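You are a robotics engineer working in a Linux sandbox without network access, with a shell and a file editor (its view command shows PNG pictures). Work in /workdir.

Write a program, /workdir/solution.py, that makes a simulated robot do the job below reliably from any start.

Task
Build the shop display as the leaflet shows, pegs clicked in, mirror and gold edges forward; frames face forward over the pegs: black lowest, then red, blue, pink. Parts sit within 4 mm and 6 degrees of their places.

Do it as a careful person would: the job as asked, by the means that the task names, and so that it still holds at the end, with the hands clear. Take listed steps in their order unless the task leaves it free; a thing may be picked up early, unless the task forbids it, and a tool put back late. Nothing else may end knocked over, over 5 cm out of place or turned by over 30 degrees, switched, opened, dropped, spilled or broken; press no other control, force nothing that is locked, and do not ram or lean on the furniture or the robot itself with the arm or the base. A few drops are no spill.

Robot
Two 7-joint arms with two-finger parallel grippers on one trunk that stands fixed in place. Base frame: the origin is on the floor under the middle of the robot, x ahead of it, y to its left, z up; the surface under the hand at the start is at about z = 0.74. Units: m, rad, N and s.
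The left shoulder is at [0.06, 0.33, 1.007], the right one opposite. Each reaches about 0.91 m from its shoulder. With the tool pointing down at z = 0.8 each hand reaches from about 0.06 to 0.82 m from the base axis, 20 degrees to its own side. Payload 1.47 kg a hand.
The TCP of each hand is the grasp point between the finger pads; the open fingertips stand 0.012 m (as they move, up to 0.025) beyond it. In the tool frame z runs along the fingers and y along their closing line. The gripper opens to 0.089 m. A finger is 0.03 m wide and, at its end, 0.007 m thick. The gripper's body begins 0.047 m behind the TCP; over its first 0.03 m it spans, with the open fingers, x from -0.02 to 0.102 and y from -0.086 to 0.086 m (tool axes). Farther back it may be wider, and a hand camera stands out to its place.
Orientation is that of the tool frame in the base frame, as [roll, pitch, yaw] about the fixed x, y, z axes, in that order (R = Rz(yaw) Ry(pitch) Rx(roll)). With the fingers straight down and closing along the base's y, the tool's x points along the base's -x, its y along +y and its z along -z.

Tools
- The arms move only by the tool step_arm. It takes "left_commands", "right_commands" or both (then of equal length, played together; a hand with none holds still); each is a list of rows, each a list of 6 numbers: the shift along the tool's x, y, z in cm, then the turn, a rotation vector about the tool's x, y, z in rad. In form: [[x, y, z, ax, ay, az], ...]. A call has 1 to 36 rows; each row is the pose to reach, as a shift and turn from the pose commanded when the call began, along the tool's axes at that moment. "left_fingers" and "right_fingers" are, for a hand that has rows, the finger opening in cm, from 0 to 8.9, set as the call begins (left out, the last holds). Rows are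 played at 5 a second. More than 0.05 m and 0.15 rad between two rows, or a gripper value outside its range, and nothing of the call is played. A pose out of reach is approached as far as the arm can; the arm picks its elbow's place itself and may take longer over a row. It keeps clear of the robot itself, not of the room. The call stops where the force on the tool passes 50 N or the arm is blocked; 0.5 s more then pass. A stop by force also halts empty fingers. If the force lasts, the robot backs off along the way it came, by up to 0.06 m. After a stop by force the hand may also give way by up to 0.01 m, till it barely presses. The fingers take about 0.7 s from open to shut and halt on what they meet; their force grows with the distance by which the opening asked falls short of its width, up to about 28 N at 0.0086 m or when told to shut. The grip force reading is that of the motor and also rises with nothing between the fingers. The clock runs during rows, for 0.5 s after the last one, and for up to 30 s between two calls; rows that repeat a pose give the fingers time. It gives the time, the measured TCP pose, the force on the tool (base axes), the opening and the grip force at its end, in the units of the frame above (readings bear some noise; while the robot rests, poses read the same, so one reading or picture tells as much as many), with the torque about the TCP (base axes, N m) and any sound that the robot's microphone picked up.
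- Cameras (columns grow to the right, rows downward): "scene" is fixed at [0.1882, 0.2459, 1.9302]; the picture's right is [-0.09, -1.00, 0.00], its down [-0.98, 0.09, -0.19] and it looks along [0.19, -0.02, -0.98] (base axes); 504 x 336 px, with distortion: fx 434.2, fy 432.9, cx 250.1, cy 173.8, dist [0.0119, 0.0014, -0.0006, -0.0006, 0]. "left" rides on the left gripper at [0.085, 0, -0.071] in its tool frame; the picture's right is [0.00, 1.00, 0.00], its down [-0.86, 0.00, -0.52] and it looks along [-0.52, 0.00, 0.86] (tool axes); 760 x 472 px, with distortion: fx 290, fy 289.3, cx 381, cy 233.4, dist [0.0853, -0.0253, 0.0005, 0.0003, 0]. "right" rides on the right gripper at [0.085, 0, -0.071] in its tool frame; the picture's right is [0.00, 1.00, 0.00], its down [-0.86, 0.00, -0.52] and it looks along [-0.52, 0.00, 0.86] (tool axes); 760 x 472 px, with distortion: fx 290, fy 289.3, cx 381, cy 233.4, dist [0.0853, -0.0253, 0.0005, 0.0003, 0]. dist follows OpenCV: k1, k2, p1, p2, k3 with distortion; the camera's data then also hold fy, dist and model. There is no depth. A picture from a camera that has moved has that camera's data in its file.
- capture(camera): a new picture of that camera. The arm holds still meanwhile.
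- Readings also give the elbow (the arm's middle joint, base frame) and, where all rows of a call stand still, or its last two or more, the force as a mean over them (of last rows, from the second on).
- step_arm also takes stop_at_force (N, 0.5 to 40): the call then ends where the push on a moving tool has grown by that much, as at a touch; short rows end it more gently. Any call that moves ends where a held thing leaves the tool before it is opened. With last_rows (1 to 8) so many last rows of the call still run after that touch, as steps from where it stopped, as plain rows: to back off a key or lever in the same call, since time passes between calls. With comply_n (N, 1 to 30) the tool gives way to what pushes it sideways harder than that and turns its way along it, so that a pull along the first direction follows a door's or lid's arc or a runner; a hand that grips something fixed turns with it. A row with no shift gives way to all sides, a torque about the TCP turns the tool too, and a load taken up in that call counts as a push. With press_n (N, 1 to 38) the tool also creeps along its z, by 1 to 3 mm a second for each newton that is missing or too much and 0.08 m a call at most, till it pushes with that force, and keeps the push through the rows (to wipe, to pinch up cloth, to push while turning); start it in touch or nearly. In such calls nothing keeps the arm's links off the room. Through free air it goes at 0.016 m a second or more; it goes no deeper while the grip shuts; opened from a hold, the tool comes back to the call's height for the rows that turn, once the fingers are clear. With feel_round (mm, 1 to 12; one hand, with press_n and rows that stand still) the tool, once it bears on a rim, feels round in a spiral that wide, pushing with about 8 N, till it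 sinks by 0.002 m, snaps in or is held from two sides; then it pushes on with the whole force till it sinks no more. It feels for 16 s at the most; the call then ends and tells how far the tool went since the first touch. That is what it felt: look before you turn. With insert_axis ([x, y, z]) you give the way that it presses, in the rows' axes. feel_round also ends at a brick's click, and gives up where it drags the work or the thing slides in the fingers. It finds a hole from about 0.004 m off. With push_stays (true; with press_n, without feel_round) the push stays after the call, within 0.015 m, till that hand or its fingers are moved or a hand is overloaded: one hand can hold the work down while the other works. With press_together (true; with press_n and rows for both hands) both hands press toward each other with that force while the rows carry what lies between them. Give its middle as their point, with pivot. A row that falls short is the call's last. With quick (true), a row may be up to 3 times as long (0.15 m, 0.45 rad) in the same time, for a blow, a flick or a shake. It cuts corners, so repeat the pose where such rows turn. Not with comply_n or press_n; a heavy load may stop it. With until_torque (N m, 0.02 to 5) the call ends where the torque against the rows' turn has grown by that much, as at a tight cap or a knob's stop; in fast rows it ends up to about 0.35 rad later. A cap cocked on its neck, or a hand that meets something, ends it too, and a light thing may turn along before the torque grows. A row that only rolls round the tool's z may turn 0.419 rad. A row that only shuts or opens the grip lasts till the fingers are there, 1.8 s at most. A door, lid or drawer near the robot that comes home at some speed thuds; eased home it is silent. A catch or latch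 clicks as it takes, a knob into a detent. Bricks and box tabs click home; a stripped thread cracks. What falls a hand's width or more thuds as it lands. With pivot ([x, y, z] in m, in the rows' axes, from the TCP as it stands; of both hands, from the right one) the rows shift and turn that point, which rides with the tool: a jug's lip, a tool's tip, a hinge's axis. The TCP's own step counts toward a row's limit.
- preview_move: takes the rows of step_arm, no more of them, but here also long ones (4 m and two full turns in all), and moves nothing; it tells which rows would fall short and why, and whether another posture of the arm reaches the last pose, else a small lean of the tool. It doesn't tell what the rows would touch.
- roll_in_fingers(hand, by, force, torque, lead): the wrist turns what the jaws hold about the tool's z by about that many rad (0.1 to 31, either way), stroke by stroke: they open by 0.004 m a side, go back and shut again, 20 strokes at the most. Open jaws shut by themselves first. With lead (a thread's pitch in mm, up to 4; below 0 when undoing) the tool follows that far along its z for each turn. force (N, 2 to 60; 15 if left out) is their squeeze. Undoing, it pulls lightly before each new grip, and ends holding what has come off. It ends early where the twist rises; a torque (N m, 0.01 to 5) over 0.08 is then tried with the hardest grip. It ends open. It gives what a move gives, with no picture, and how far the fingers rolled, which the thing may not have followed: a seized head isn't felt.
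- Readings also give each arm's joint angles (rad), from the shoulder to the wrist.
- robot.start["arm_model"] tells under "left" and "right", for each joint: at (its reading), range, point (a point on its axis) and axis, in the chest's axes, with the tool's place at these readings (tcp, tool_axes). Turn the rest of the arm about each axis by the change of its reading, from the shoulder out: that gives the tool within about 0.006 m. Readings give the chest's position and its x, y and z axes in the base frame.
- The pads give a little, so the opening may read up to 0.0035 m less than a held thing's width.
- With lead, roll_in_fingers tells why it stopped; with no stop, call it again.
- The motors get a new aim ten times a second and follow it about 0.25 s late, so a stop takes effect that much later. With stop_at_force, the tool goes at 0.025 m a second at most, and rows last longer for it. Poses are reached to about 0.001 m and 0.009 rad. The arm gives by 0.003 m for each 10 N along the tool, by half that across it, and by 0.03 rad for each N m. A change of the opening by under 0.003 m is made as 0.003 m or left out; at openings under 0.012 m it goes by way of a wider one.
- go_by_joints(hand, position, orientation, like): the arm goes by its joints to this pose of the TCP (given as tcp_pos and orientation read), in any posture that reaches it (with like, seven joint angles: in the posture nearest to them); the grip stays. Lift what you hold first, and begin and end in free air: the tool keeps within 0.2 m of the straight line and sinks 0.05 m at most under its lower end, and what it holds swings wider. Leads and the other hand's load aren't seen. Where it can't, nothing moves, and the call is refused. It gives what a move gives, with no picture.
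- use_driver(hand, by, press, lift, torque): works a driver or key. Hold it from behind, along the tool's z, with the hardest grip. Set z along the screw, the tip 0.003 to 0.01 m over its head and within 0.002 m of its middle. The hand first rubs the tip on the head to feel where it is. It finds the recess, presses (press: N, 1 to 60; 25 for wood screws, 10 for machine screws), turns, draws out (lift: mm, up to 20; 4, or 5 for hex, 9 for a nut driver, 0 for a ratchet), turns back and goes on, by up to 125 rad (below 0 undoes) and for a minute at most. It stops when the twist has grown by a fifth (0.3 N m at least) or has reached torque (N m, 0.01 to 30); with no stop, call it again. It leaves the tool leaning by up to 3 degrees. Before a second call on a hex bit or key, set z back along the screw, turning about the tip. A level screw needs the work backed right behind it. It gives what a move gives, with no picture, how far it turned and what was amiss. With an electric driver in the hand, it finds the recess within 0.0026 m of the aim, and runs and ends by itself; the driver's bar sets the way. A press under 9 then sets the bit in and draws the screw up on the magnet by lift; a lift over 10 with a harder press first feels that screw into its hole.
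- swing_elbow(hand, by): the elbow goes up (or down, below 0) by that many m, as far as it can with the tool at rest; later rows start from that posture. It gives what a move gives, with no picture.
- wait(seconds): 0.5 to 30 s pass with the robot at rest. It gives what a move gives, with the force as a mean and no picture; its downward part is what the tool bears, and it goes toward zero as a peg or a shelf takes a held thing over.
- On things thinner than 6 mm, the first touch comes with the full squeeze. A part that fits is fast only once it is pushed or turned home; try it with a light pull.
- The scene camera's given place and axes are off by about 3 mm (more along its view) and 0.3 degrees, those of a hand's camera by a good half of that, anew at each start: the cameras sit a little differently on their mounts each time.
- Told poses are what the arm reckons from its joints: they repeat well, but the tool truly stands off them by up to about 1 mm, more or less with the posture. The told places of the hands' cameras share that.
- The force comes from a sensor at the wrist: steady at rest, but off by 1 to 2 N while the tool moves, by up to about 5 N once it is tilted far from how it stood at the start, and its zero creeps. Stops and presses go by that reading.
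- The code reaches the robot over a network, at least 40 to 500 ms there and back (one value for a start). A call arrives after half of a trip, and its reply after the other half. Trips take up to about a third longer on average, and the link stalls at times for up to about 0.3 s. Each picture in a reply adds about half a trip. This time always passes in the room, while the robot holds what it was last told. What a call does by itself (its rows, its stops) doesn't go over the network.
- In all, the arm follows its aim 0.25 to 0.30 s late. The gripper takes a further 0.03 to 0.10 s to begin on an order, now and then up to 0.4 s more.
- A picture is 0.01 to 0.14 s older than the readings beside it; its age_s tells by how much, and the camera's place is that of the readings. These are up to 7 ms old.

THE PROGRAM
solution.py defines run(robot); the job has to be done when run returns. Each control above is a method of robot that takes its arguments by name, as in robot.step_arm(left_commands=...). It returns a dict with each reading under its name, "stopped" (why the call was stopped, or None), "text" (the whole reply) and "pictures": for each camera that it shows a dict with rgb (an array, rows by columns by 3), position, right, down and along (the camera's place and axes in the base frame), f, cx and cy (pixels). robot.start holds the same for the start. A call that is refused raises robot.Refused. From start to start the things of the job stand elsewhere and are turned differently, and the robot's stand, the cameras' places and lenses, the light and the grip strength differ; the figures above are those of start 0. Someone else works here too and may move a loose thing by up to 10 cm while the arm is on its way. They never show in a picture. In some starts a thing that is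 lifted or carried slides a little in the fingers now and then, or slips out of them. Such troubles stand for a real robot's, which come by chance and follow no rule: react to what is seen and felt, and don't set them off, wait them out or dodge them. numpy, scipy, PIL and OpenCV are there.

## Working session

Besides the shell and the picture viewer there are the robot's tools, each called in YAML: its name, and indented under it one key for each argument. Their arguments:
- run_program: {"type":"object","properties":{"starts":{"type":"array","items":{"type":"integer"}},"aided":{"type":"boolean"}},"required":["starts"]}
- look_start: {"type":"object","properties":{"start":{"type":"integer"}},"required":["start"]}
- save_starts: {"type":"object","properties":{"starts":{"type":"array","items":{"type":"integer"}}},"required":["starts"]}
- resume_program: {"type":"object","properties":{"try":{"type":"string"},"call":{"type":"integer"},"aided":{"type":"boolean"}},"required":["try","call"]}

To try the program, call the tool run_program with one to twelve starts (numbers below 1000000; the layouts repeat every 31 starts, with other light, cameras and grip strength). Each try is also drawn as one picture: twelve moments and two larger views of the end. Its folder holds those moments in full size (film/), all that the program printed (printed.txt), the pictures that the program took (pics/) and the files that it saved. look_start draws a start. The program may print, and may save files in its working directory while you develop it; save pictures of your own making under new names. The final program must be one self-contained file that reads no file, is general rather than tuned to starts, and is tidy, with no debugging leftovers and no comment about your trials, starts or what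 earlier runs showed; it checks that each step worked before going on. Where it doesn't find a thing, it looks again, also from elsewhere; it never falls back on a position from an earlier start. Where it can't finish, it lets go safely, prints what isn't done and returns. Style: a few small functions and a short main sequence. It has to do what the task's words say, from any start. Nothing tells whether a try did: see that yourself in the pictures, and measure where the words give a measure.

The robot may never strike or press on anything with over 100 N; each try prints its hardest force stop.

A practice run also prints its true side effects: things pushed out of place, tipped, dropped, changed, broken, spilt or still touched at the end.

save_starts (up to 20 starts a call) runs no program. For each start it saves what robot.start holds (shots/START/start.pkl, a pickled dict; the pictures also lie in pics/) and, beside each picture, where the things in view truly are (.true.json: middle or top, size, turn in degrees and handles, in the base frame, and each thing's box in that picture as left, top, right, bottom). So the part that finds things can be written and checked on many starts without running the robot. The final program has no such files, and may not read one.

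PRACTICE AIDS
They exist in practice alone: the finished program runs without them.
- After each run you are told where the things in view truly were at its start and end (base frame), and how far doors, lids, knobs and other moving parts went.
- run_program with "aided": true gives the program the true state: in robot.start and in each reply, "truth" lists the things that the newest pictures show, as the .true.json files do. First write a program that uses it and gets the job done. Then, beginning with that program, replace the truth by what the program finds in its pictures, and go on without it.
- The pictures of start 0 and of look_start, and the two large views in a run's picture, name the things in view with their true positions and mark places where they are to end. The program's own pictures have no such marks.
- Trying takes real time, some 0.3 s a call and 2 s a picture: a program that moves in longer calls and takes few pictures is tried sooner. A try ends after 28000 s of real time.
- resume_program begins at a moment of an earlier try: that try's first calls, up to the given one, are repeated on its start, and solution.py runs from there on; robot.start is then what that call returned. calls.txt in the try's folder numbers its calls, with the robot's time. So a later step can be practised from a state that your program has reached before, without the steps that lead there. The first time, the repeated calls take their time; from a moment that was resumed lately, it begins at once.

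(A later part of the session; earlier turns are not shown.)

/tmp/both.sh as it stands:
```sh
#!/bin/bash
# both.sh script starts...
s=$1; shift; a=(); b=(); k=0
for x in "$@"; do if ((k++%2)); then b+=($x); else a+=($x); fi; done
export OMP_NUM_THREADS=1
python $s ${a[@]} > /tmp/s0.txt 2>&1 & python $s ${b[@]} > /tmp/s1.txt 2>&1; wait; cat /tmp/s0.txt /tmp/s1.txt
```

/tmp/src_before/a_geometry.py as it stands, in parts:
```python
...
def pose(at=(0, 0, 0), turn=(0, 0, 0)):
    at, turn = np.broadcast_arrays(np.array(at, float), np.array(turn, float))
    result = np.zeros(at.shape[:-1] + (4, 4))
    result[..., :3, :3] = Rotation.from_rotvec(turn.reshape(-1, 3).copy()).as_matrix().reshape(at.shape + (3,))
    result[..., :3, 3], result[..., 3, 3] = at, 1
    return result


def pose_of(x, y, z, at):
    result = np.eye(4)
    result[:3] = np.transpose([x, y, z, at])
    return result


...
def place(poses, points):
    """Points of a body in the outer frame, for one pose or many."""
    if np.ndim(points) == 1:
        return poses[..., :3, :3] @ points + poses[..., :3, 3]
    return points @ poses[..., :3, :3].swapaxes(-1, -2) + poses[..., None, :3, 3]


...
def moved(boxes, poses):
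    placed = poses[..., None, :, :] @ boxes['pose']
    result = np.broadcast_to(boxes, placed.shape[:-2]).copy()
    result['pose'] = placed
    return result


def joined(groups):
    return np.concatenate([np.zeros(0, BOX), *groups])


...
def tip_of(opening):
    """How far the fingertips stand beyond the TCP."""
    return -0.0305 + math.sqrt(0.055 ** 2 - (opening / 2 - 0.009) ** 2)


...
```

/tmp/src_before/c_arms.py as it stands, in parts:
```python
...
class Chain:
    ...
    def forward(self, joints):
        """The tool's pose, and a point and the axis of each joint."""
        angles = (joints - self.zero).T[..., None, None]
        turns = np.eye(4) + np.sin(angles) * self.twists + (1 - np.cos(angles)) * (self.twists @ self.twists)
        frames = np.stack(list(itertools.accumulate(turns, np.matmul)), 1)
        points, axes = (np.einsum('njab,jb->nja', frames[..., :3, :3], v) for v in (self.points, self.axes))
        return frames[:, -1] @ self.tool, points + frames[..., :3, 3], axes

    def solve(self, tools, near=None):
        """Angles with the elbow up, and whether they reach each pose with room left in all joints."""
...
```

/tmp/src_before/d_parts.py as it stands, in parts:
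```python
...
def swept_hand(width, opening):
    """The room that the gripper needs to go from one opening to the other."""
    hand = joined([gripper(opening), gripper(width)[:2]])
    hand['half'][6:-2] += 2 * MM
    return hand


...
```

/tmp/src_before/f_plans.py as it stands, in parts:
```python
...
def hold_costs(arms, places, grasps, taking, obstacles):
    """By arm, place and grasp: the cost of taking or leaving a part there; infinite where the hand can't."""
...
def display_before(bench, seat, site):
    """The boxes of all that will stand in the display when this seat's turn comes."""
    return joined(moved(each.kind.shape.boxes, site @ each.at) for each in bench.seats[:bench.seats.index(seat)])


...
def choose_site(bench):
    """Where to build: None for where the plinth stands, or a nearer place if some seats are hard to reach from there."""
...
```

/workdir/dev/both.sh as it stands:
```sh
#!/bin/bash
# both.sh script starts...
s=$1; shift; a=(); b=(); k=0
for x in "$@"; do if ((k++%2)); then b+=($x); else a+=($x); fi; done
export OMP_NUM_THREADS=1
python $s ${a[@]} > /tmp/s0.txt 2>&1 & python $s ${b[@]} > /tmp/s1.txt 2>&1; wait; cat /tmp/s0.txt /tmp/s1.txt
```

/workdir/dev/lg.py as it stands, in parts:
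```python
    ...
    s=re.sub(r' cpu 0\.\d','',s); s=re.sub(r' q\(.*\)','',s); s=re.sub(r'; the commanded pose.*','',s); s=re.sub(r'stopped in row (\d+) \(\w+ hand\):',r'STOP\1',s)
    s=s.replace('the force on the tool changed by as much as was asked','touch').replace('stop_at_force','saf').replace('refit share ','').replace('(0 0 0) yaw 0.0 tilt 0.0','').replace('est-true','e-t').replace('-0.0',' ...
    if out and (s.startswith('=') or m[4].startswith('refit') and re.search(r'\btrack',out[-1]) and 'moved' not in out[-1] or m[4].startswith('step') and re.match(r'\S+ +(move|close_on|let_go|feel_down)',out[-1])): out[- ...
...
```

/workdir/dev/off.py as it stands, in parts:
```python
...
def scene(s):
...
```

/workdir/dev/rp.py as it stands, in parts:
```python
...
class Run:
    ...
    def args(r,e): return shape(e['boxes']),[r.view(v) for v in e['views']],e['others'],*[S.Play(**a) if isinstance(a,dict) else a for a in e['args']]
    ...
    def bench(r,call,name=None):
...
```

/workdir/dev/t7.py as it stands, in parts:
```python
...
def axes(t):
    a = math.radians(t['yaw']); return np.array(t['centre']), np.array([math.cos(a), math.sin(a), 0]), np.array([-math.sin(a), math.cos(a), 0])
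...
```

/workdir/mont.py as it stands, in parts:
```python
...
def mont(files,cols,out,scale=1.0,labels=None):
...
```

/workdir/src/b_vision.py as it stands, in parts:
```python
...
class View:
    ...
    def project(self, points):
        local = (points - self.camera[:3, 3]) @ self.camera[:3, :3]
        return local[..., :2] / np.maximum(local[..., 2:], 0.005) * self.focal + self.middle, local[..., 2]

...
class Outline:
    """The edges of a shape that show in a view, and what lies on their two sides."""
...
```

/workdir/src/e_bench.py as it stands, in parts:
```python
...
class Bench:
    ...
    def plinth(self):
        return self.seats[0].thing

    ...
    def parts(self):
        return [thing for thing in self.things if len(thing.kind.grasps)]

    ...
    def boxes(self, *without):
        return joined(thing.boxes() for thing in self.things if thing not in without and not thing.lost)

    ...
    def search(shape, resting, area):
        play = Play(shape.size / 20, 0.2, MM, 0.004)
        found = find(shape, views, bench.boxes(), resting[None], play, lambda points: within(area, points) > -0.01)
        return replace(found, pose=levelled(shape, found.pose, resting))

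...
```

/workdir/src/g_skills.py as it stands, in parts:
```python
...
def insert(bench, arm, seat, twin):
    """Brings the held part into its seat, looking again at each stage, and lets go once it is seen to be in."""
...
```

```bash
cd /workdir && cat > /tmp/q.py <<'E'
import sys; sys.path.insert(0,'/workdir/dev'); from rp import *
for n in sys.argv[1:]:
    r=Run(n); B=r.bench(30); out={'l':[],'r':[]}
    for l in open(r.dir+'/log.txt'):
        m=re.search(r'#(\d+) +step (\w) .* q\((.*)\)',l)
        if m:
            a=B.arms[m[2]=='r']; q=np.array(m[3].split(),float); T,P,_=a.chain.forward(q[None]); qn,ok=a.chain.solve(T); Pn=a.chain.forward(qn)[1]
            out[m[2]].append((int(m[1]),q,qn[0],P[0,3],Pn[0,3],T[0]))
    for s in 'lr':
        print(n,s,' '.join(f"{c}:{(q[2]-qn[2]):+.1f}" for c,q,qn,e,en,T in out[s][::max(1,len(out[s])//28)]))
        print('    elbow z',np.percentile([e[2] for _,_,_,e,_,_ in out[s]],[0,10,50,90]),'dev',np.percentile([np.linalg.norm(e-en) for _,_,_,e,en,_ in out[s]],[50,90,100]),'q1',np.percentile([q[0] for _,q,*_ in out[s]],[0,50,100]))
print(B.arms[0].chain.low,B.arms[0].chain.high,B.arms[0].chain.points,B.arms[0].chain.axes,B.arms[1].chain.points[:2],B.arms[1].chain.axes[:2],sep='\n')
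E
python /tmp/q.py 016_0 016_1 016_4 016_9 016_17 016_26
```

```text
016_0 l 1:-0.1 13:+0.9 17:+0.0 25:-0.5 41:-0.2 57:-0.9 77:-0.7 96:-0.4 113:-0.4 124:-0.1 146:+0.1 269:+0.9 284:+0.7 301:+0.4 345:+1.6 349:+0.6 353:+0.6 357:+0.5 361:+0.3 373:+0.4 377:+0.5 381:+0.1 385:-0.1 403:+0.7 433:+0.6 437:-0.0 441:+0.2 455:+0.0 460:-0.9 464:-1.4 468:-0.7 472:-0.4 476:-0.1
    elbow z [1.16 1.22 1.28 1.3 ] dev [0.05 0.13 0.32] q1 [-0.47  0.59  2.62]
016_0 r 2:+0.5 10:+0.2 132:+1.0 177:+0.8 185:+0.4 189:+0.4 193:+0.4 197:-0.2 201:-0.2 205:-0.2 210:-0.2 214:-0.2 218:-0.2 222:-0.2 226:-0.2 230:-0.2 234:-0.2 238:-0.2 242:-0.2 246:-0.2 250:-0.2 254:-0.2 258:-0.2 262:-0.1 266:+1.1 302:+0.7 326:+0.1 335:+0.3 364:-0.1 386:-0.8 447:+0.2 477:-0.2 485:-0.1
    elbow z [1.03 1.23 1.23 1.29] dev [0.02 0.08 0.34] q1 [-0.55  1.96  2.21]
016_1 l 1:-0.1 11:+0.2 13:+1.0 15:+0.3 17:+0.1 19:-0.1 25:+0.2 35:+0.1 42:+0.2 51:-0.2 58:+0.3 67:-0.1 74:+0.4 84:-0.1 92:+0.2 102:-0.1 109:+0.1 119:+0.4 126:+0.7 146:+0.4 199:+0.7 210:+0.9 248:+0.4 250:+0.6 252:+0.5 254:+0.4 256:+0.0 267:+0.1 276:+0.1 347:+0.3 349:+0.2 351:+0.1 353:+0.3 356:+0.1 374:+0.3 381:+1.0 392:+0.6
    elbow z [1.16 1.2  1.28 1.3 ] dev [0.02 0.09 0.14] q1 [-0.59  0.6   1.21]
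016_1 r 2:+0.0 4:+0.1 6:+0.0 8:+0.0 10:-0.1 129:-0.4 147:+0.2 165:+0.2 167:+0.0 169:+0.1 171:+0.1 173:-0.3 174:-0.4 182:-0.5 189:+0.3 190:+0.4 196:+0.9 197:+1.0 209:+0.2 257:+0.3 265:+0.3 275:+0.3 288:+0.3 290:+0.2 301:+0.5 302:+0.4 304:+0.1 311:+0.9 313:+0.3 324:+0.5 328:+0.0 358:+0.0 366:-0.2 373:-0.1 383:-1.1 394:-0.4 411:-0.3 413:-0.1 415:+0.0 417:-0.0 419:-0.3 421:-0.5 422:-0.5 423:-0.5 424:-0.5 425:-1.7 427:+0.3
    elbow z [1.1  1.21 1.26 1.3 ] dev [0.04 0.09 0.23] q1 [-0.21  1.07  2.1 ]
016_4 l 1:-0.1 11:+0.1 13:+0.8 15:-0.0 17:-0.0 19:-1.0 25:-0.4 39:-0.4 46:-0.1 64:+0.9 73:+0.2 99:+1.2 106:+1.2 113:+0.7 115:+0.1 117:-0.0 119:+0.8 121:-0.5 127:-0.3
    elbow z [1.15 1.23 1.27 1.29] dev [0.06 0.22 0.27] q1 [-0.3   0.53  1.22]
016_4 r 2:+0.2 4:+0.4 6:+0.3 8:+0.3 10:-0.0 33:+0.0 35:-0.1 48:-0.0 50:-0.1 54:+0.1 56:-0.0 130:-1.2 131:-1.2 132:-1.2
    elbow z [1.12 1.21 1.26 1.3 ] dev [0.02 0.21 0.24] q1 [0.34 0.91 3.01]
016_9 l 1:+0.1 11:+0.4 13:+1.3 15:+0.6 17:+0.3 19:+0.1 25:+0.7 34:+0.5 41:+0.6 50:+1.2 58:+0.9 69:+0.4 77:+0.8 87:+0.3 94:+0.7 103:+0.2 111:+0.6 121:+0.7 128:+0.4 139:+0.2
    elbow z [1.16 1.25 1.29 1.3 ] dev [0.03 0.08 0.12] q1 [-0.24  0.2   0.6 ]
016_9 r 2:+0.1 4:+0.3 6:+0.3 8:+0.2 10:-0.0 131:-0.3 140:+0.2 169:-0.2 171:-0.3 173:-2.8 175:-1.3
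    elbow z [1.21 1.23 1.26 1.3 ] dev [0.02 0.18 0.24] q1 [0.36 1.02 3.06]
016_17 l 1:+0.1 11:+0.3 13:+1.3 15:+0.6 17:+0.3 19:+0.5 25:+0.6 34:+0.5 41:+0.5 50:+0.4 57:+0.7 67:+0.2 74:+0.7 85:+0.3 93:+0.7 102:+0.2 110:+0.6 119:+0.8 122:+0.2 134:+0.4 143:+0.6 160:+0.3 162:+0.7 164:+0.3 166:-0.1 168:+0.0 182:+0.3 185:+1.2 187:+0.5 190:+0.3 192:+0.4 194:+0.5 196:+0.1 198:-0.4 200:+0.1 207:+1.2 236:+0.3 251:+0.9 280:+0.3 294:+0.7 304:+0.4 340:+0.7 348:+0.5 358:+0.2 393:+0.4 405:+0.8 443:+0.7
    elbow z [1.03 1.21 1.29 1.3 ] dev [0.03 0.1  0.27] q1 [-0.37  0.39  1.35]
016_17 r 2:+0.1 4:+0.4 6:+0.3 8:+0.3 10:-0.0 123:-0.7 124:-0.9 131:-0.7 132:-1.0 142:+0.1 170:+0.1 173:+0.1 175:-0.0 178:-0.1 180:-0.1 209:-0.2 235:-0.1 253:-0.4 279:-0.1 296:-0.3 306:+0.3 335:+0.3 337:+0.6 339:-0.0 350:+0.9 359:-0.0 377:-0.1 379:-0.3 381:-0.4 383:-0.1 385:-0.1 391:+0.1 403:-0.1
    elbow z [1.08 1.22 1.27 1.3 ] dev [0.03 0.12 0.31] q1 [0.13 1.1  2.42]
016_26 l 1:+1.0 13:+1.5 17:+0.4 25:+0.4 41:+0.5 58:+0.4 74:+0.4 91:+0.3 108:+0.6 132:+0.2 160:+0.4 164:+1.2 168:+0.4 172:+0.4 181:+0.1 199:-0.1 210:+0.2 240:+0.3 244:+0.2 248:-0.2 261:+0.0 266:-0.8 270:-1.9 275:-1.2 278:-1.9 282:-0.9 294:-1.5 298:-0.9 302:-0.5 306:-0.1 325:-0.6 387:-0.4 391:+0.0 395:+0.1
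    elbow z [1.04 1.15 1.27 1.3 ] dev [0.03 0.27 0.51] q1 [-1.07  0.58  2.92]
016_26 r 2:+0.5 4:+0.9 6:+0.9 8:+0.7 10:+0.3 121:+0.6 129:+0.0 130:-0.1 140:+0.0 189:+0.2 197:-0.0 208:+0.1 251:+0.0 254:+0.1 256:-0.1 258:-0.1 260:-0.1 285:-0.2 287:-0.6 289:-1.1 291:-0.6 293:-0.1 307:-0.4 313:-0.2 324:-0.0 337:-0.1 339:-1.7 340:-1.7 348:-0.3 352:-0.1 357:+0.3 359:-0.0
    elbow z [1.11 1.19 1.26 1.3 ] dev [0.04 0.13 0.21] q1 [-0.16  0.65  2.3 ]
[-2.9  -1.87 -2.9   0.5  -2.9  -1.51 -2.9 ]
[2.9  1.91 2.9  3.01 2.9  2.96 2.9 ]
[[0.06 0.33 1.01]
 [0.06 0.33 1.01]
 [0.01 0.26 1.29]
 [0.06 0.28 1.3 ]
 [0.38 0.43 1.3 ]
 [0.38 0.43 1.3 ]
 [0.45 0.46 1.2 ]]
[[ 0.    0.   -1.  ]
 [-0.85  0.53  0.  ]
 [ 0.16  0.25 -0.95]
 [-0.42  0.89  0.17]
 [-0.87 -0.45  0.22]
 [-0.46  0.89  0.  ]
 [ 0.   -0.    1.  ]]
[[ 0.06 -0.33  1.01]
 [ 0.06 -0.33  1.01]]
[[ 0.    0.    1.  ]
 [-0.47  0.88  0.  ]]
```

View /workdir/runs/016_start0/film.png

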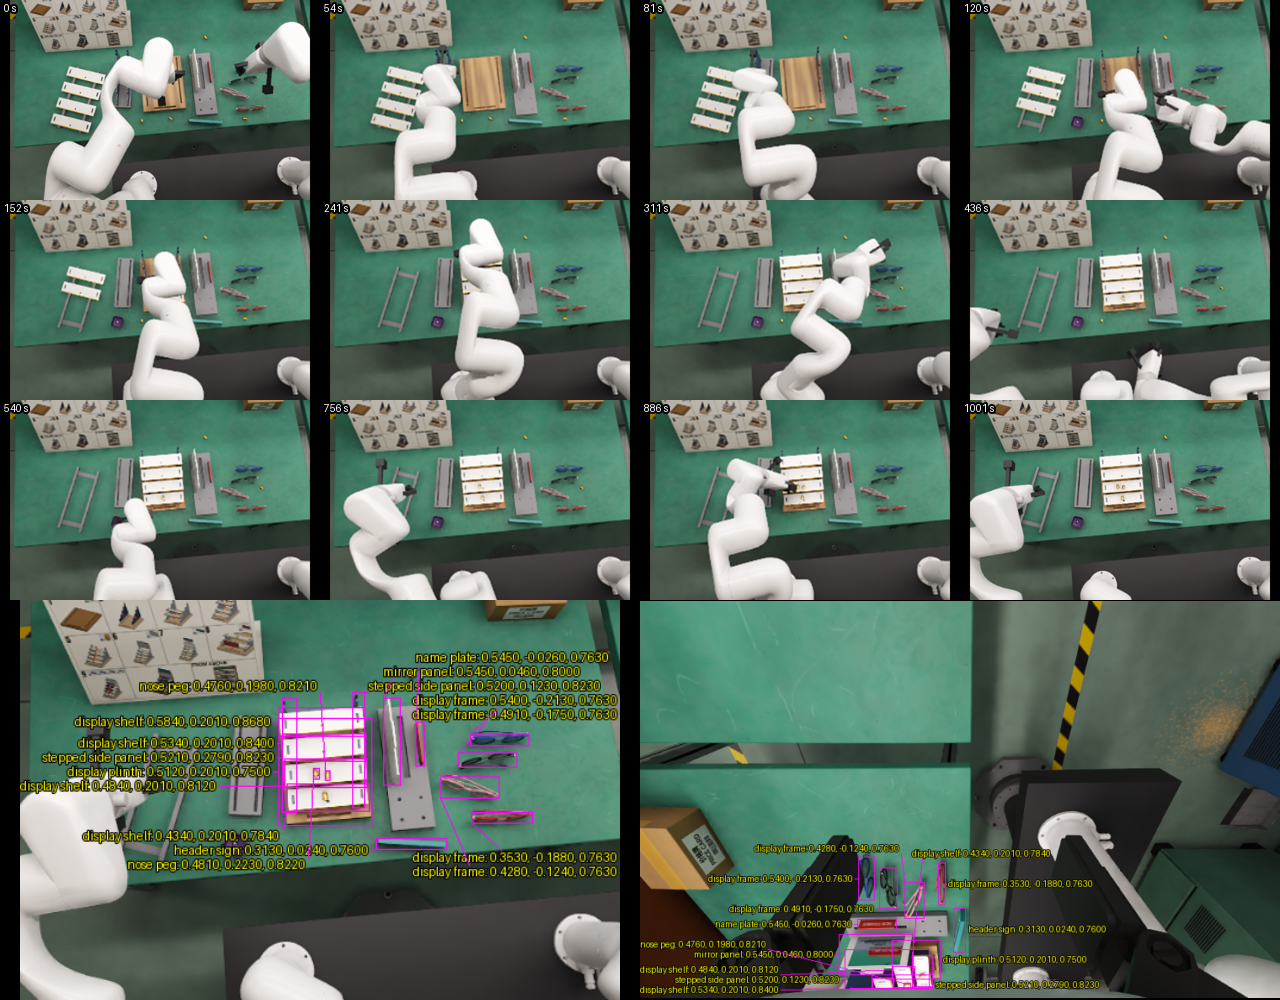

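```bash
cd /workdir && cat > /tmp/pg.py <<'E'
import sys; sys.path.insert(0,'/workdir'); sys.path.insert(0,'/workdir/dev')
L=list(map(int,sys.argv[1:])); sys.argv=['x']; from off import *
X,Y,Z=S.X,S.Y,S.Z
G=[]
for tilt in (0,6,12,18):
    # tool comes from +Y, leaning toward the head; lower (stem side) tip corner at z=6.8
    t=np.radians(tilt); along=np.array([0,-np.cos(t),-np.sin(t)]); up=np.array([0,-np.sin(t),np.cos(t)])
    far=np.array([0,-5.5,0])+0*up; tipc=np.array([0,-5.5+30*np.sin(t),7.0])+15*up
    tool=S.pose_of(up,np.cross(along,up),along,tipc*1e-3-S.tip_of(.013)*along)
    G.append((tool,tool,np.array([0,0,.012]),.013,.027,0,S.moved(S.swept_hand(.013,.027),tool),S.moved(S.swept_hand(.013,.02),tool)))
G=np.array(G,S.GRASP)
for s in L:
    B=scene(s); site=S.choose_site(B); site=B.plinth.pose if site is None else site; line=f'{s:2d} x{site[0,3]:.2f} y{site[1,3]:.2f} {"T" if site[0,1]<0 else " "}'
    for seat in B.seats[7:11]:
        gone=[B.plinth]+[t for t in B.parts() if t.kind.name in('side panel','shelf','peg')]
        obs=S.joined([B.boxes(*gone),S.display_before(B,seat,site)])
        yaws=np.radians(np.arange(-180,180,15)); tw=S.pose(turn=np.outer(yaws,Z))
        c=S.hold_costs(B.arms,site@seat.at@tw,G,False,obs)
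        line+=' |'
        for a in (0,1):
            m=c[a].min(0); ok=np.isfinite(c[a,:,:2].min(1))
            line+=f" {'lr'[a]}{ok.sum():2d}"+(f"({np.degrees(yaws[c[a,:,:2].min(1).argmin()]):4.0f} {m[:2].min():.1f})" if ok.any() else ' '*10)
    print(line,flush=True)
E
dev/both.sh /tmp/pg.py $(seq 0 30) | sort -n
```

```text
 0 x0.51 y0.20   | l 2(-180 1.2) r 3( 165 1.2) | l 1( 150 1.2) r 3( 165 1.2) | l 2( 150 1.2) r 4(-180 1.2) | l 3( 150 1.2) r 4(-180 1.2)
 1 x0.48 y0.13   | l 0           r 4(-165 1.2) | l 0           r 4( 165 1.2) | l 2( 150 1.2) r 5(-180 1.2) | l 3( 150 1.2) r 5(-180 1.2)
 2 x0.46 y0.25   | l 0           r 2(-180 1.2) | l 1( 150 1.3) r 3(-180 1.2) | l 1( 150 1.2) r 4(-180 1.2) | l 2( 150 1.2) r 4(-180 1.2)
 3 x0.59 y0.12   | l 1(-150 2.1) r 3( 165 1.2) | l 2( 150 1.2) r 3( 165 1.2) | l 5(-180 1.2) r 5(-165 1.2) | l 5(-180 1.2) r 5(-165 1.2)
 4 x0.47 y0.24 T | l 0           r 0           | l 0           r 0           | l 2(-150 1.8) r 0           | l 1(-150 2.2) r 1(   0 1.2)
 5 x0.58 y0.20   | l 0           r 3( 165 1.2) | l 2( 150 1.2) r 2( 165 1.2) | l 2( 150 1.2) r 4(-180 1.2) | l 5(-180 1.2) r 4(-180 1.2)
 6 x0.41 y0.20   | l 0           r 4(-165 1.2) | l 0           r 4( 165 1.2) | l 0           r 5(-180 1.2) | l 4(-180 1.2) r 5(-180 1.2)
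 7 x0.60 y0.09 T | l 0           r 0           | l 0           r 0           | l 0           r 0           | l 0           r 1(   0 1.2)
 8 x0.60 y0.12   | l 1(-150 2.0) r 3( 150 1.2) | l 2( 150 1.2) r 3( 165 1.2) | l 5(-180 1.2) r 5(-165 1.2) | l 5(-180 1.2) r 5(-180 1.2)
 9 x0.50 y0.21   | l 2(-180 1.2) r 3( 165 1.2) | l 1( 150 1.2) r 3(-180 1.2) | l 2( 150 1.2) r 4(-180 1.2) | l 3( 150 1.2) r 4(-180 1.2)
10 x0.61 y0.26   | l 0           r 2(-180 1.2) | l 2( 150 1.2) r 2(-180 1.2) | l 3(-180 1.2) r 4(-180 1.2) | l 4(-180 1.2) r 2(-180 1.2)
11 x0.56 y0.15   | l 0           r 3( 150 1.2) | l 2( 150 1.2) r 3( 165 1.2) | l 3( 150 1.2) r 5(-165 1.2) | l 5(-180 1.2) r 5(-180 1.2)
12 x0.60 y0.30   | l 1( 150 1.2) r 1(-165 1.2) | l 2( 150 1.2) r 2(-165 1.2) | l 2( 150 1.2) r 1(-165 1.2) | l 4(-180 1.2) r 1(-165 1.6)
13 x0.56 y0.16   | l 0           r 3( 165 1.2) | l 2( 150 1.2) r 3( 165 1.2) | l 2( 150 1.2) r 5(-165 1.2) | l 5(-180 1.2) r 5(-180 1.2)
14 x0.62 y0.24   | l 0           r 2(-180 1.2) | l 1( 150 1.2) r 3(-180 1.2) | l 3(-180 1.2) r 3(-180 1.2) | l 4(-180 1.2) r 3(-180 1.2)
15 x0.58 y0.33   | l 1( 150 1.2) r 2(-165 1.2) | l 1( 150 1.2) r 3(-165 1.2) | l 2( 150 1.2) r 3(-165 1.2) | l 4(-180 1.2) r 2(-165 1.4)
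16 x0.72 y0.17   | l 1(-150 2.0) r 2(-180 1.2) | l 4(-165 1.2) r 3(-180 1.2) | l 5(-180 1.2) r 2(-180 1.2) | l 5(-180 1.2) r 3(-165 1.2)
17 x0.46 y0.15   | l 0           r 3( 165 1.2) | l 1(-180 1.2) r 3( 165 1.2) | l 2(-180 1.2) r 5(-165 1.2) | l 4(-180 1.2) r 5(-180 1.2)
18 x0.56 y0.30   | l 1( 150 1.2) r 2(-180 1.2) | l 2(-165 1.2) r 2(-165 1.2) | l 1( 150 1.2) r 3(-165 1.2) | l 4(-180 1.2) r 3(-165 1.2)
19 x0.60 y0.09 T | l 0           r 0           | l 0           r 0           | l 0           r 0           | l 1(   0 1.9) r 1(   0 1.3)
20 x0.61 y0.31   | l 1( 150 1.2) r 2(-165 1.2) | l 2( 150 1.2) r 1(-165 1.2) | l 2( 150 1.2) r 1(-165 1.2) | l 4(-180 1.2) r 2(-150 1.5)
21 x0.46 y0.15   | l 0           r 3( 165 1.2) | l 1(-180 1.2) r 3( 165 1.2) | l 2(-180 1.2) r 5(-165 1.2) | l 4(-180 1.2) r 5(-180 1.2)
22 x0.46 y0.13 T | l 0           r 0           | l 1(-150 2.7) r 0           | l 2(-150 1.5) r 0           | l 2(-150 1.8) r 1(   0 1.2)
23 x0.61 y0.18 T | l 0           r 0           | l 0           r 0           | l 0           r 0           | l 0           r 1(   0 1.2)
24 x0.48 y0.29   | l 0           r 2(-180 1.2) | l 2(-180 1.2) r 3(-180 1.2) | l 2(-180 1.2) r 3(-180 1.2) | l 2( 150 1.2) r 4(-180 1.2)
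25 x0.56 y0.25   | l 0           r 2(-180 1.2) | l 1( 150 1.2) r 3(-180 1.2) | l 2( 150 1.2) r 4(-180 1.2) | l 3(-180 1.2) r 3(-180 1.2)
26 x0.56 y0.25   | l 0           r 2(-180 1.2) | l 1( 150 1.2) r 3(-180 1.2) | l 2( 150 1.2) r 4(-180 1.2) | l 3(-180 1.2) r 3(-180 1.2)
27 x0.52 y0.20   | l 1(-180 1.2) r 3( 165 1.2) | l 2(-180 1.2) r 3( 165 1.2) | l 3(-180 1.2) r 5(-180 1.2) | l 3( 150 1.2) r 5(-180 1.2)
28 x0.49 y0.18   | l 1( 150 1.2) r 4( 165 1.2) | l 1( 150 1.2) r 4(-180 1.2) | l 2( 150 1.2) r 5(-180 1.2) | l 3( 150 1.2) r 5(-180 1.2)
29 x0.56 y0.20 T | l 0           r 0           | l 0           r 0           | l 0           r 0           | l 0           r 1(   0 1.2)
30 x0.50 y0.25   | l 1( 150 1.2) r 2(-180 1.2) | l 1( 150 1.2) r 3(-180 1.2) | l 1( 150 1.2) r 3(-180 1.2) | l 2( 150 1.2) r 4(-180 1.2)
```

```bash
cd /workdir && python - <<'E'
import sys; sys.path.insert(0,'dev'); from rp import *
r=Run('016_1'); ims=[];labels=[]
for c,k in ((120,0),(122,0),(128,0),(131,0),(140,0),(149,0),(149,1),(153,0)):
    e=r.at(c)[k]; sh,vs,others,*_=r.args(e); v=vs[0]
    px,d=v.project(S.place(e['result']['pose'],sh.centre)); a=(px-[55,55]).astype(int); 
    raw=cv2.resize(v.rgb[a[1]:a[1]+110,a[0]:a[0]+110][...,::-1],None,fx=3,fy=3,interpolation=cv2.INTER_CUBIC)
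    o=S.Outline(v,sh,e['result']['pose'],others); p=v.project(S.place(e['result']['pose'],o.at))[0]
    for q in (p-a+.5)*3: cv2.circle(raw,tuple(q.astype(int).tolist()),1,(255,0,255),-1)
    ims.append(raw); labels.append(f'{c}.{k}')
mont(ims,4,'view/a.png',labels=labels)
E
```

```text
(no output)
```

View /workdir/view/a.png

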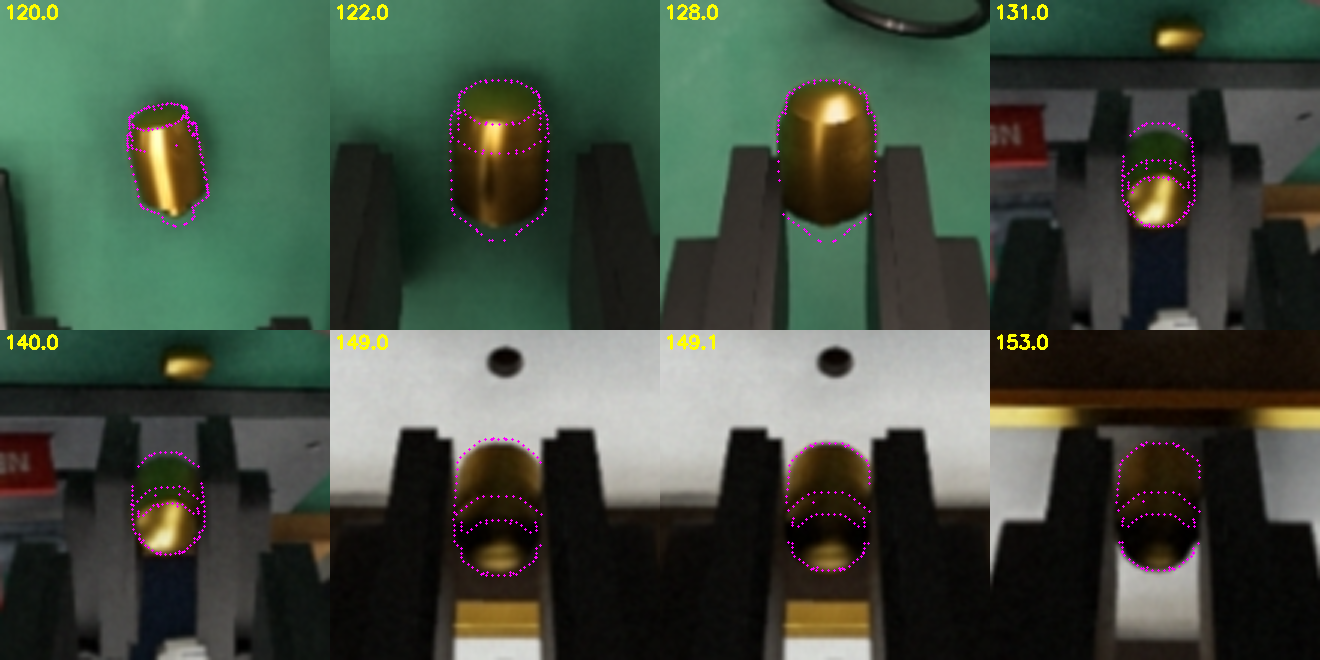

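```bash
cd /workdir && python dev/lg.py 016_4 32 66 | cut -c1-230 | sed 's/ | e-t/|/; s/fit share //' | tail -n +3 | head -70
```

```text
32    look_at 0.284
32     move right (400 143 889) yaw -19.2 tilt 110.5 step r n=28  -> (397.9 142.7 888.6) F(-0.3 -0.1 0.1) w88.9 
34    0.59 of 149 moved (1.2 0 0.8) (0 -3.4 0)
34    move right (300 -620 1120) yaw -50.2 tilt 180.0 step r n=28  -> (298.9 -619.7 1119.8) F(-0.3 -0.1 0.0) w88.9  =  (458 318 747) yaw 91.3 tilt 0.4| (0.3 -0.2 -1.2) yaw -179.0 tilt 0
35    track plinth@(468 240 750) 0.004 0.55 of 114 moved (1.8 0.9 0.2) (0 0 0.1) = 1 (470 241 740) yaw 91.5 tilt 0| (0.9 1.5 0.2) yaw 91.0 tilt 0
35    0.55 of 113 moved (0 0 0.0) (0 0 0.0) = (459 318 748) yaw 91.5 tilt 0.0
35   misfit 0.51 (-0.4 0.7 -1.4) (0.4 -0.1 -0.2)
35   let_go left step l n=2 fingers=1.2 -> (446.1 317.3 830.1) F(0.1 -0.4 0.3) w12.1 step l n=5  -> (447.8 317.3 880.3) F(0.1 -0.3 0.3) w12.1
38  confirm seat side panel (78 9 8) side panel@(458 318 822)
38   sits_right seat side panel (78 9 8) side panel@(458 318 822)
38     track plinth@(470 241 750) 0.004 0.54 of 48 moved (-0.9 -1.1 0.1) (0 0 -0.1) = 1 (469 239 740) yaw 91.5 tilt 0| (0 0.5 0.1) yaw 91.0 tilt 0
38     0.54 of 48 moved (0 0 0.1) (0 0 0.0) = (458 317 748) yaw 91.5 tilt 0.0
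38    0.86 of 54 moved (1.1 -0.5 1.4) (0 -0.6 0.2)
38    misfit 0.42 (0 -1.4 0) (-0.2 -0.1 0.0) = 1 (460 317 748) yaw 91.5 tilt 0.2| (1.4 0.3 0.2) yaw -179.0 tilt 0
38 bring seat side panel (-78 9 8)
38  best_plan side panel@(511 402 819) = plan 5.0 left grasp at(0 100 126) z(0.00 00 -1.00) x(0.00 1.00 00) w5
38  take_hold side panel@(511 402 819) left grasp at(0 100 126) z(0.00 00 -1.00) x(0.00 1.00 00) w5
38   move left (610 417 930) yaw 8.6 tilt 180 0.017 step l n=13  -> (610 416.7 930.1) F(-0.1 0.1 -0.1) w12.1  step l n=2 fingers=1.7 -> (610.1 416.5 929.7) F(-0.1 -0.2 -0.4) w16.7
41   track side panel@(511 402 819) 0.81 of 64 moved (1.2 0 0.0) (0 0 -0.1) = 1 (512 402 744) yaw -81.5 tilt 0| (2.2 0.6 -0.1) yaw 8.0 tilt 0
42   step l n=11 saf=6 -> (611.2 416.3 879.5) F(-0.4 -0.1 -0.7) w16.7
43   track side panel@(512 402 819) 0.61 of 40 moved (-0.9 -0.1 0) (0 0 0) = 1 (511 402 744) yaw -81.5 tilt 0| (1.3 0.5 -0.1) yaw 8.0 tilt 0
43   close_on left side panel@(511 402 819) step l n=2 fingers=0 -> (611.2 416.2 879.8) F(-0.5 -0.1 -0.4) w5.3 step l n=6  -> (611.3 416.6 919.4) F(-0.3 -0.2 -1.6) w4.8
45  insert left seat side panel (-78 9 8) 
45   move left (361 159 922) yaw -178.5 tilt 180.0 step l n=32  -> (361.3 158.9 921.6) F(-0.2 0.1 0.4) w4.4 
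46   track_held left
47    0.39 of 24 moved (0 0 0.0) (-0.3 0 0.2)
47    0.40 of 24 moved (-0.3 0 0.0) (-0.2 0 0.2)
47    look_at 0.284
47     move right (456 34 1003) yaw -26.3 tilt 142.2 step r n=21  -> (455.0 35.0 1002.8) F(0 -0.4 0.0) w88.9 
49    0.46 of 298 moved (1.9 0.5 -34.3) (0.5 2.5 -0.1)
49    move right (300 -620 1120) yaw -66.4 tilt 180.0 step r n=21  -> (299.3 -620.4 1120.0) F(-0.4 -0.3 0.1) w88.9  =  (462 162 752) yaw 91.2 tilt 2.3| (1.5 0.6 3.8) yaw -179.0 tilt 0
50    track plinth@(469 239 750) 0.004 0.52 of 392 moved (1.4 -0.4 -0.4) (0 0 -0.1) = 1 (470 239 740) yaw 91.4 tilt 0| (1.5 0 -0.4) yaw 91.0 tilt 0
50    0.51 of 135 moved (0.1 0.1 0.0) (0 0 0.0) = (464 161 748) yaw 91.4 tilt 0.0
50   misfit 2.29 (0.7 -1.0 4.2) (2.3 -0.5 -0.2)
51   step l n=1  -> (361.4 158.7 921.9) F(-0.7 0 0.7) w4.0
51   move left (357 159 951) yaw -178.5 tilt 177.4 step l n=4  -> (356.3 158.5 950.7) F(-0.4 0 -1.5) w4.4
52   track_held left
53    0.41 of 36 moved (0 0 0.0) (0.2 0 -0.1)
53    0.42 of 36 moved (-1.0 0 1.0) (0.2 0.1 -0.1)
53    look_at 0.284
53     move right (477 61 1018) yaw -49.7 tilt 153.9 step r n=22  -> (474.9 61.6 1018.2) F(-0.2 0 0.1) w88.9 
55    0.52 of 194 moved (-8.2 0.4 -11.8) (0.7 2.3 -0.1)
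55    move right (300 -620 1120) yaw -99.8 tilt 180.0 step r n=22  -> (299.6 -620.2 1119.7) F(-0.1 -0.3 -0.1) w88.9  =  (451 161 773) yaw 91.2 tilt 2.6| (2.5 -2.3 4.8) yaw -178.0 tilt 5
56    track plinth@(470 239 750) 0.004 0.62 of 431 moved (-0.4 0 -0.3) (0 0 0.1) = 1 (470 239 740) yaw 91.6 tilt 0| (1.1 0 -0.3) yaw 91.0 tilt 0
56    0.59 of 155 moved (0.2 0.1 0.0) (0 0 0) = (463 161 748) yaw 91.5 tilt 0.0
56   misfit 8.30 (0 8.8 25.0) (2.6 -0.6 -0.3)
57   step l n=6 saf=5 -> (360.6 159.4 938.4) F(-0.7 -0.1 -0.3) w4.4
57   track_held left 0
58    0.50 of 45 moved (0 0.4 0) (-0.1 0 0.1)
58    0.50 of 45 moved (-0.1 0.4 0.2) (-0.1 0 0.1) =  (463 161 765) yaw 91.8 tilt 0.2| (1.3 -1.4 2.9) yaw -177.0 tilt 1
58    track plinth@(470 239 750) 0.004 0.75 of 213 moved (0.1 0.3 -0.3) (0 0 0.1) = 1 (470 239 740) yaw 91.6 tilt 0| (1.2 0.3 -0.3) yaw 91.0 tilt 0
58    0.73 of 81 moved (0.6 0.1 0.0) (0 0 -0.1) = (464 161 748) yaw 91.6 tilt 0.0
58   misfit 5.38 (0.4 0.6 17.2) (0 0.2 0.2)
59   step l n=12 saf=4 -> (361.3 158.6 922.2) F(-0.4 -0.1 -0.2) w4.0 STOP12 touch
59   track_held left 0
60    0.44 of 38 moved (0 0.2 0.0) (0.3 0 -0.1)
60    0.44 of 38 moved (0.7 0.2 0.5) (0.3 0 -0.1) =  (465 161 749) yaw 91.7 tilt 0.3| (-4.5 0.1 -4.8) yaw -178.0 tilt 3
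60    track plinth@(470 239 750) 0.004 0.76 of 196 moved (0 -0.1 -0.4) (0 0 0.0) = 1 (470 239 740) yaw 91.7 tilt 0| (1.2 0.2 -0.4) yaw 91.0 tilt 0
60    0.71 of 81 moved (0.5 0.1 0.0) (0 0 -0.1) = (464 161 748) yaw 91.6 tilt 0.0
60   misfit 0.55 (0 -0.6 1.6) (-0.2 -0.1 0.1)
60   let_go left step l n=2 fingers=1.1 -> (361.4 158.5 922.2) F(-0.4 -0.1 -0.5) w10.8 step l n=5  -> (361.5 160.1 972.5) F(-0.1 -0.1 -0.5) w10.8
63  confirm seat side panel (-78 9 8) side panel@(464 161 824)
63   sits_right seat side panel (-78 9 8) side panel@(464 161 824)
63     track plinth@(470 239 750) 0.004 0.77 of 221 moved (-0.2 -0.3 -0.2) (0 0 -0.1) = 1 (470 239 740) yaw 91.6 tilt 0| (1.0 -0.1 -0.2) yaw 91.0 tilt 0
63     0.73 of 88 moved (0.5 0.2 0) (0 0 -0.1) = (464 161 748) yaw 91.5 tilt 0.0
63    0.81 of 127 moved (-0.5 -0.1 -0.5) (0.2 0 -0.4)
63    misfit 0.38 (0.2 -0.4 0.9) (-0.3 -0.4 -0.3) = 1 (464 162 749) yaw 91.2 tilt 0.5| (-5.0 0.1 -5.3) yaw -178.0 tilt 3
63 prepare
63  choose_site = 
63  make_room
```

```bash
cd /workdir && grep -n "passed\|50 N\|blocked" runs/016_start6/log.txt | cut -c1-330 | head; grep -n "passed\|50 N\|blocked" runs/016_start0/log.txt runs/016_start1/log.txt | cut -c1-330 | head -5; grep -h "stopped in" runs/016_*/log.txt | sed 's/.*stopped in row [0-9]* (\w* hand): //' | cut -c1-60 | sort | uniq -c
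```

```text
841:   423 #202     step r n=36  -> (611.4 -104.2 1010.3) F(0.0 -1.9 -3.7) w25.2 stopped in row 6 (right hand): the arm was blocked (hand on the other arm); the commanded pose is now the measured one q(2.64 -1.04 -2.01 1.11 0.12 1.59 1.96)
1502:   782 #353    step l n=23  -> (492.9 264.5 1000.1) F(4.6 1.6 3.2) w7.1 stopped in row 19 (left hand): the force on the tool passed its limit at 56 N (the readings are from after the stop); the commanded pose is now the measured one q(0.86 -0.45 -0.61 2.40 -0.53 0.83 1.24)
1503:   784 #354    step l n=7  -> (476.7 253.1 1009.6) F(3.8 2.3 2.5) w3.2 stopped in row 5 (left hand): the force on the tool passed its limit at 65 N (the readings are from after the stop); the commanded pose is now the measured one q(0.78 -0.56 -0.51 2.52 -0.60 0.74 1.52)
1504:   785 #355    step l n=5  -> (466.8 244.5 1014.2) F(5.8 3.7 1.9) w0.0 stopped in row 4 (left hand): the force on the tool passed its limit at 69 N (the readings are from after the stop); the commanded pose is now the measured one
1505:   786 #356    step l n=5  -> (462.4 238.6 1017.1) F(5.3 5.2 4.3) w0.0 stopped in row 4 (left hand): the force on the tool passed its limit at 70 N (the readings are from after the stop); the commanded pose is now the measured one
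1511:   799 #360    step l n=5  -> (497.2 186.0 986.5) F(4.9 0.4 3.4) w0.0 stopped in row 5 (left hand): the force on the tool passed its limit at 55 N (the readings are from after the stop); the commanded pose is now the measured one
runs/016_start0/log.txt:1404:   874 #427   step l n=30 stop_at_force=40 -> (482.8 200.9 852.1) F(0.2 0.6 2.7) w0.0 stopped in row 30 (left hand): the force on the tool passed its limit at 50 N (the readings are from after the stop); the commanded pose is now the measured one
runs/016_start1/log.txt:1231:   707 #308    step l n=5 press_n=12 feel_round=3 -> (390.6 138.0 824.7) F(-0.7 -0.9 3.2) w12.8 stopped in row 5 (left hand): the force on the tool passed its limit at 50 N (the readings are from after the stop); the commanded pose is now the measured one
     17 it sank and bears again, or is held from two sides; the comm
      1 the arm was blocked (hand on the other arm); the commanded p
      7 the force on the tool changed by as much as was asked (hand 
    120 the force on the tool changed by as much as was asked; the c
      2 the force on the tool passed its limit at 50 N (the readings
      1 the force on the tool passed its limit at 55 N (the readings
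      1 the force on the tool passed its limit at 56 N (the readings
      1 the force on the tool passed its limit at 65 N (the readings
      1 the force on the tool passed its limit at 69 N (the readings
      1 the force on the tool passed its limit at 70 N (the readings
```

```bash
cd /workdir && c=$(grep "bring seat mirror" runs/016_start6/log.txt | head -1 | sed 's/.*#\([0-9]*\).*/\1/'); echo $c; python dev/lg.py 016_6 $c 356 | cut -c1-210 | sed 's/ | e-t/|/; s/fit share //' | grep -v "peg\|empty_hands" | head -60
```

```text
329
329     track plinth@(412 200 749) 0.004 0.61 of 437 moved (0.2 -0.7 -0.7) (0 0 0.1) = 1 (412 199 739) yaw -90 tilt 0| (-0.6 -0.6 -0.7) yaw -90 tilt 0
329     0.70 of 158 moved (0.3 0 0.1) (0 0 -0.1) = (375 199 809) yaw -90.1 tilt 0.0
329    0.62 of 278 moved (1.3 0.2 3.7) (0 4.5 -4.8)
329    misfit 0.37 (-1.0 -0.1 -0.6) (-1.3 0.9 -3.6) = 1 (374 201 809) yaw -93.7 tilt 1.6| (49.6 0.4 26.4) yaw 1.0 tilt 0
329 bring seat mirror (0 109 134)
329  best_plan mirror@(469 53 800) = plan 0 left grasp at(0 0 88) z(0.00 0.00 -1.00) x(1.00 0.00 0.00) w4
329  take_hold mirror@(469 53 800) left grasp at(0 0 88) z(0.00 0.00 -1.00) x(1.00 0.00 0.00) w4
329   move right (300 -620 1120) yaw -49.8 tilt 180.0 step r n=29  -> (301.7 -620 1118.2) F(0.3 0.2 -0.3) w29.9 
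330   move left (469 53 892) yaw -4.0 tilt 180 0.016 step l n=21 fingers=1.6 -> (466.7 52.1 893.2) F(-0.1 0.3 -0.3) w16.3  step l n=3 fingers=1.6 -> (469.0 53.1 892.5) F(-0.1 -0.1 -0.6) w16.3
333   track mirror@(469 53 800) 0.73 of 43 moved (0.7 -0.6 0) (0 0 0.2) = 1 (469 52 744) yaw -3.8 tilt 0| (0.4 -0.6 0) yaw -4.0 tilt 0
334   step l n=11 saf=6 -> (469.2 52.3 842.0) F(0 -0.2 -0.6) w16.3
335   track mirror@(469 52 800) 0.65 of 45 moved (0.9 0.1 -0.1) (0 0 0.0) = 1 (470 52 744) yaw -3.8 tilt 0| (1.3 -0.6 -0.1) yaw -4.0 tilt 0
335   close_on left mirror@(470 52 800) step l n=2 fingers=0 -> (469.1 52.5 842.2) F(-0.6 -0.2 0.1) w4.1 step l n=6  -> (469.4 53.0 882.4) F(0.2 0.4 -1.9) w4.1
337  insert left seat mirror (0 109 134) 
337   move left (521 201 1022) yaw -90 tilt 180.0 step l n=18  -> (521.7 201.2 1021.5) F(0.2 -0.1 -1.1) w4.1 
338   track_held left
339    0.73 of 28 moved (0 0 0.0) (0 0.1 0.1)
339    0.74 of 28 moved (0 -0.4 0.5) (0.1 0 0.1) =  (522 200 923) yaw -90.1 tilt 0.2| (-0.2 -2.1 0.2) yaw -90 tilt 0
339    track plinth@(412 199 749) 0.004 0.79 of 216 moved (0.6 0.9 -0.2) (0 0 -0.1) = 1 (413 200 740) yaw -90.1 tilt 0| (-0.1 0.3 -0.2) yaw -90 tilt 0
339    0.24 of 14 moved (0.1 -0.1 0) (0 0 0.0) = (522 200 874) yaw -90.1 tilt 0.0
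339   misfit 15.43 (0.3 -0.2 49.4) (0 -0.2 0.0)
340   step l n=6 saf=5 -> (522.5 201.7 1000.5) F(0.2 -0.3 -1.6) w4.1
340   track_held left 0
341    0.73 of 28 moved (0 0 0.0) (0 0 0)
341    0.73 of 28 moved (0 -0.2 0.4) (0.1 0 0.0) =  (522 200 902) yaw -89.9 tilt 0.2| (0.5 -2.6 0.2) yaw -90 tilt 0
341    track plinth@(413 200 750) 0.004 0.76 of 220 moved (-0.2 -0.4 -0.2) (0 0 0.1) = 1 (413 200 740) yaw -90 tilt 0| (-0.2 -0.1 -0.2) yaw -90 tilt 0
341    0.22 of 13 moved (0.2 -0.1 0) (0 0 0.0) = (522 200 874) yaw -90 tilt 0.0
341   misfit 8.89 (-0.5 0.7 28.4) (-0.1 -0.2 0.0)
342   step l n=17 saf=4 -> (522.2 201.2 971.5) F(0 0 -0.9) w4.1
342   track_held left 0
343    0.78 of 29 moved (0 0 0.0) (0 0 0)
343    0.77 of 28 moved (0 -0.2 0.3) (0.1 0 0) =  (522 200 873) yaw -90 tilt 0.2| (0.2 -2.1 0.2) yaw -90 tilt 0
343    track plinth@(413 200 750) 0.004 0.72 of 208 moved (-0.4 0.3 -0.2) (0 0 0.1) = 1 (412 200 740) yaw -89.9 tilt 0| (-0.6 0.1 -0.2) yaw -90 tilt 0
343    0.24 of 10 moved (0.2 0.1 0) (0 0 0.0) = (521 200 874) yaw -89.9 tilt 0.0
343   misfit 0.33 (0.4 0.8 -0.5) (-0.1 -0.2 0)
343   let_go left step l n=2 fingers=1.1 -> (522.2 201.2 971.2) F(-0.1 -0.2 -0.3) w10.9 step l n=5  -> (521.9 202.2 1021.6) F(0.2 -0.2 -0.3) w10.9
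346  confirm seat mirror (0 109 134) mirror@(522 200 929)
346   sits_right seat mirror (0 109 134) mirror@(522 200 929)
346     track plinth@(412 200 750) 0.004 0.79 of 226 moved (0.1 0.3 -0.1) (0 0 -0.1) = 1 (412 200 740) yaw -90 tilt 0| (-0.5 0.4 -0.1) yaw -90 tilt 0
346     0.30 of 33 moved (0 -0.2 0) (0 0 0) = (522 200 874) yaw -90 tilt 0.0
346    0.81 of 68 moved (-0.4 4.6 -7.8) (2.5 0.1 -0.1)
346    misfit 2.97 (-4.4 0.3 -8.4) (-0.2 2.3 0) = 0 (522 207 865) yaw -90 tilt 2.3| (-0.3 5.5 1.4) yaw -90 tilt 0
346   look_at 0.256
346    move left (432 236 1080) yaw -135.9 tilt 146.2 step l n=14  -> (432.2 236.7 1080.0) F(0.2 -0.9 -1.3) w10.9 
348   look_at 0.256
348    move left (576 247 1094) yaw -25.4 tilt 156.5 step l n=23  -> (575.9 247.5 1094.0) F(-0.3 -0.3 -0.5) w10.9 
350   sits_right seat mirror (0 109 134) mirror@(522 205 921)
350     track plinth@(412 200 750) 0.004 0.66 of 313 moved (0 -0.7 0.0) (0 0 -0.1) = 1 (412 200 740) yaw -90.1 tilt 0| (-0.5 -0.3 0.0) yaw -90 tilt 0
350     0.44 of 93 moved (-0.1 -0.4 -0.1) (0 0 0.0) = (521 199 874) yaw -90 tilt 0.0
350    0.58 of 145 moved (0.2 -5.3 -1.9) (-2.2 -0.2 -0.1)
350    misfit 3.23 (0.1 0.5 -10.3) (0 0.1 -0.1) = 0 (522 199 864) yaw -90.1 tilt 0.1| (-0.1 0.2 -0.4) yaw -90 tilt 0
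350   TROUBLE the mirror does not sit right
350 seek mirror@(522 199 920)
350  look_at 0.312
350   move left (579 194 973) yaw -62.3 tilt 167.5 step l n=10  -> (579.3 194.7 973.4) F(-0.1 0.2 -0.3) w10.9 
352  look_at 0.312
352   move left (431 229 959) yaw 60 tilt 150.7 step l n=23  -> (492.9 264.5 1000.1) F(4.6 1.6 3.2) w7.1 STOP19 the force on the tool passed its limit at 56 N (the readings are from after the stop) step l n=7  
356    TROUBLE the left hand found no way
356   move left (492 186 978) yaw -123.3 tilt 174.5
```

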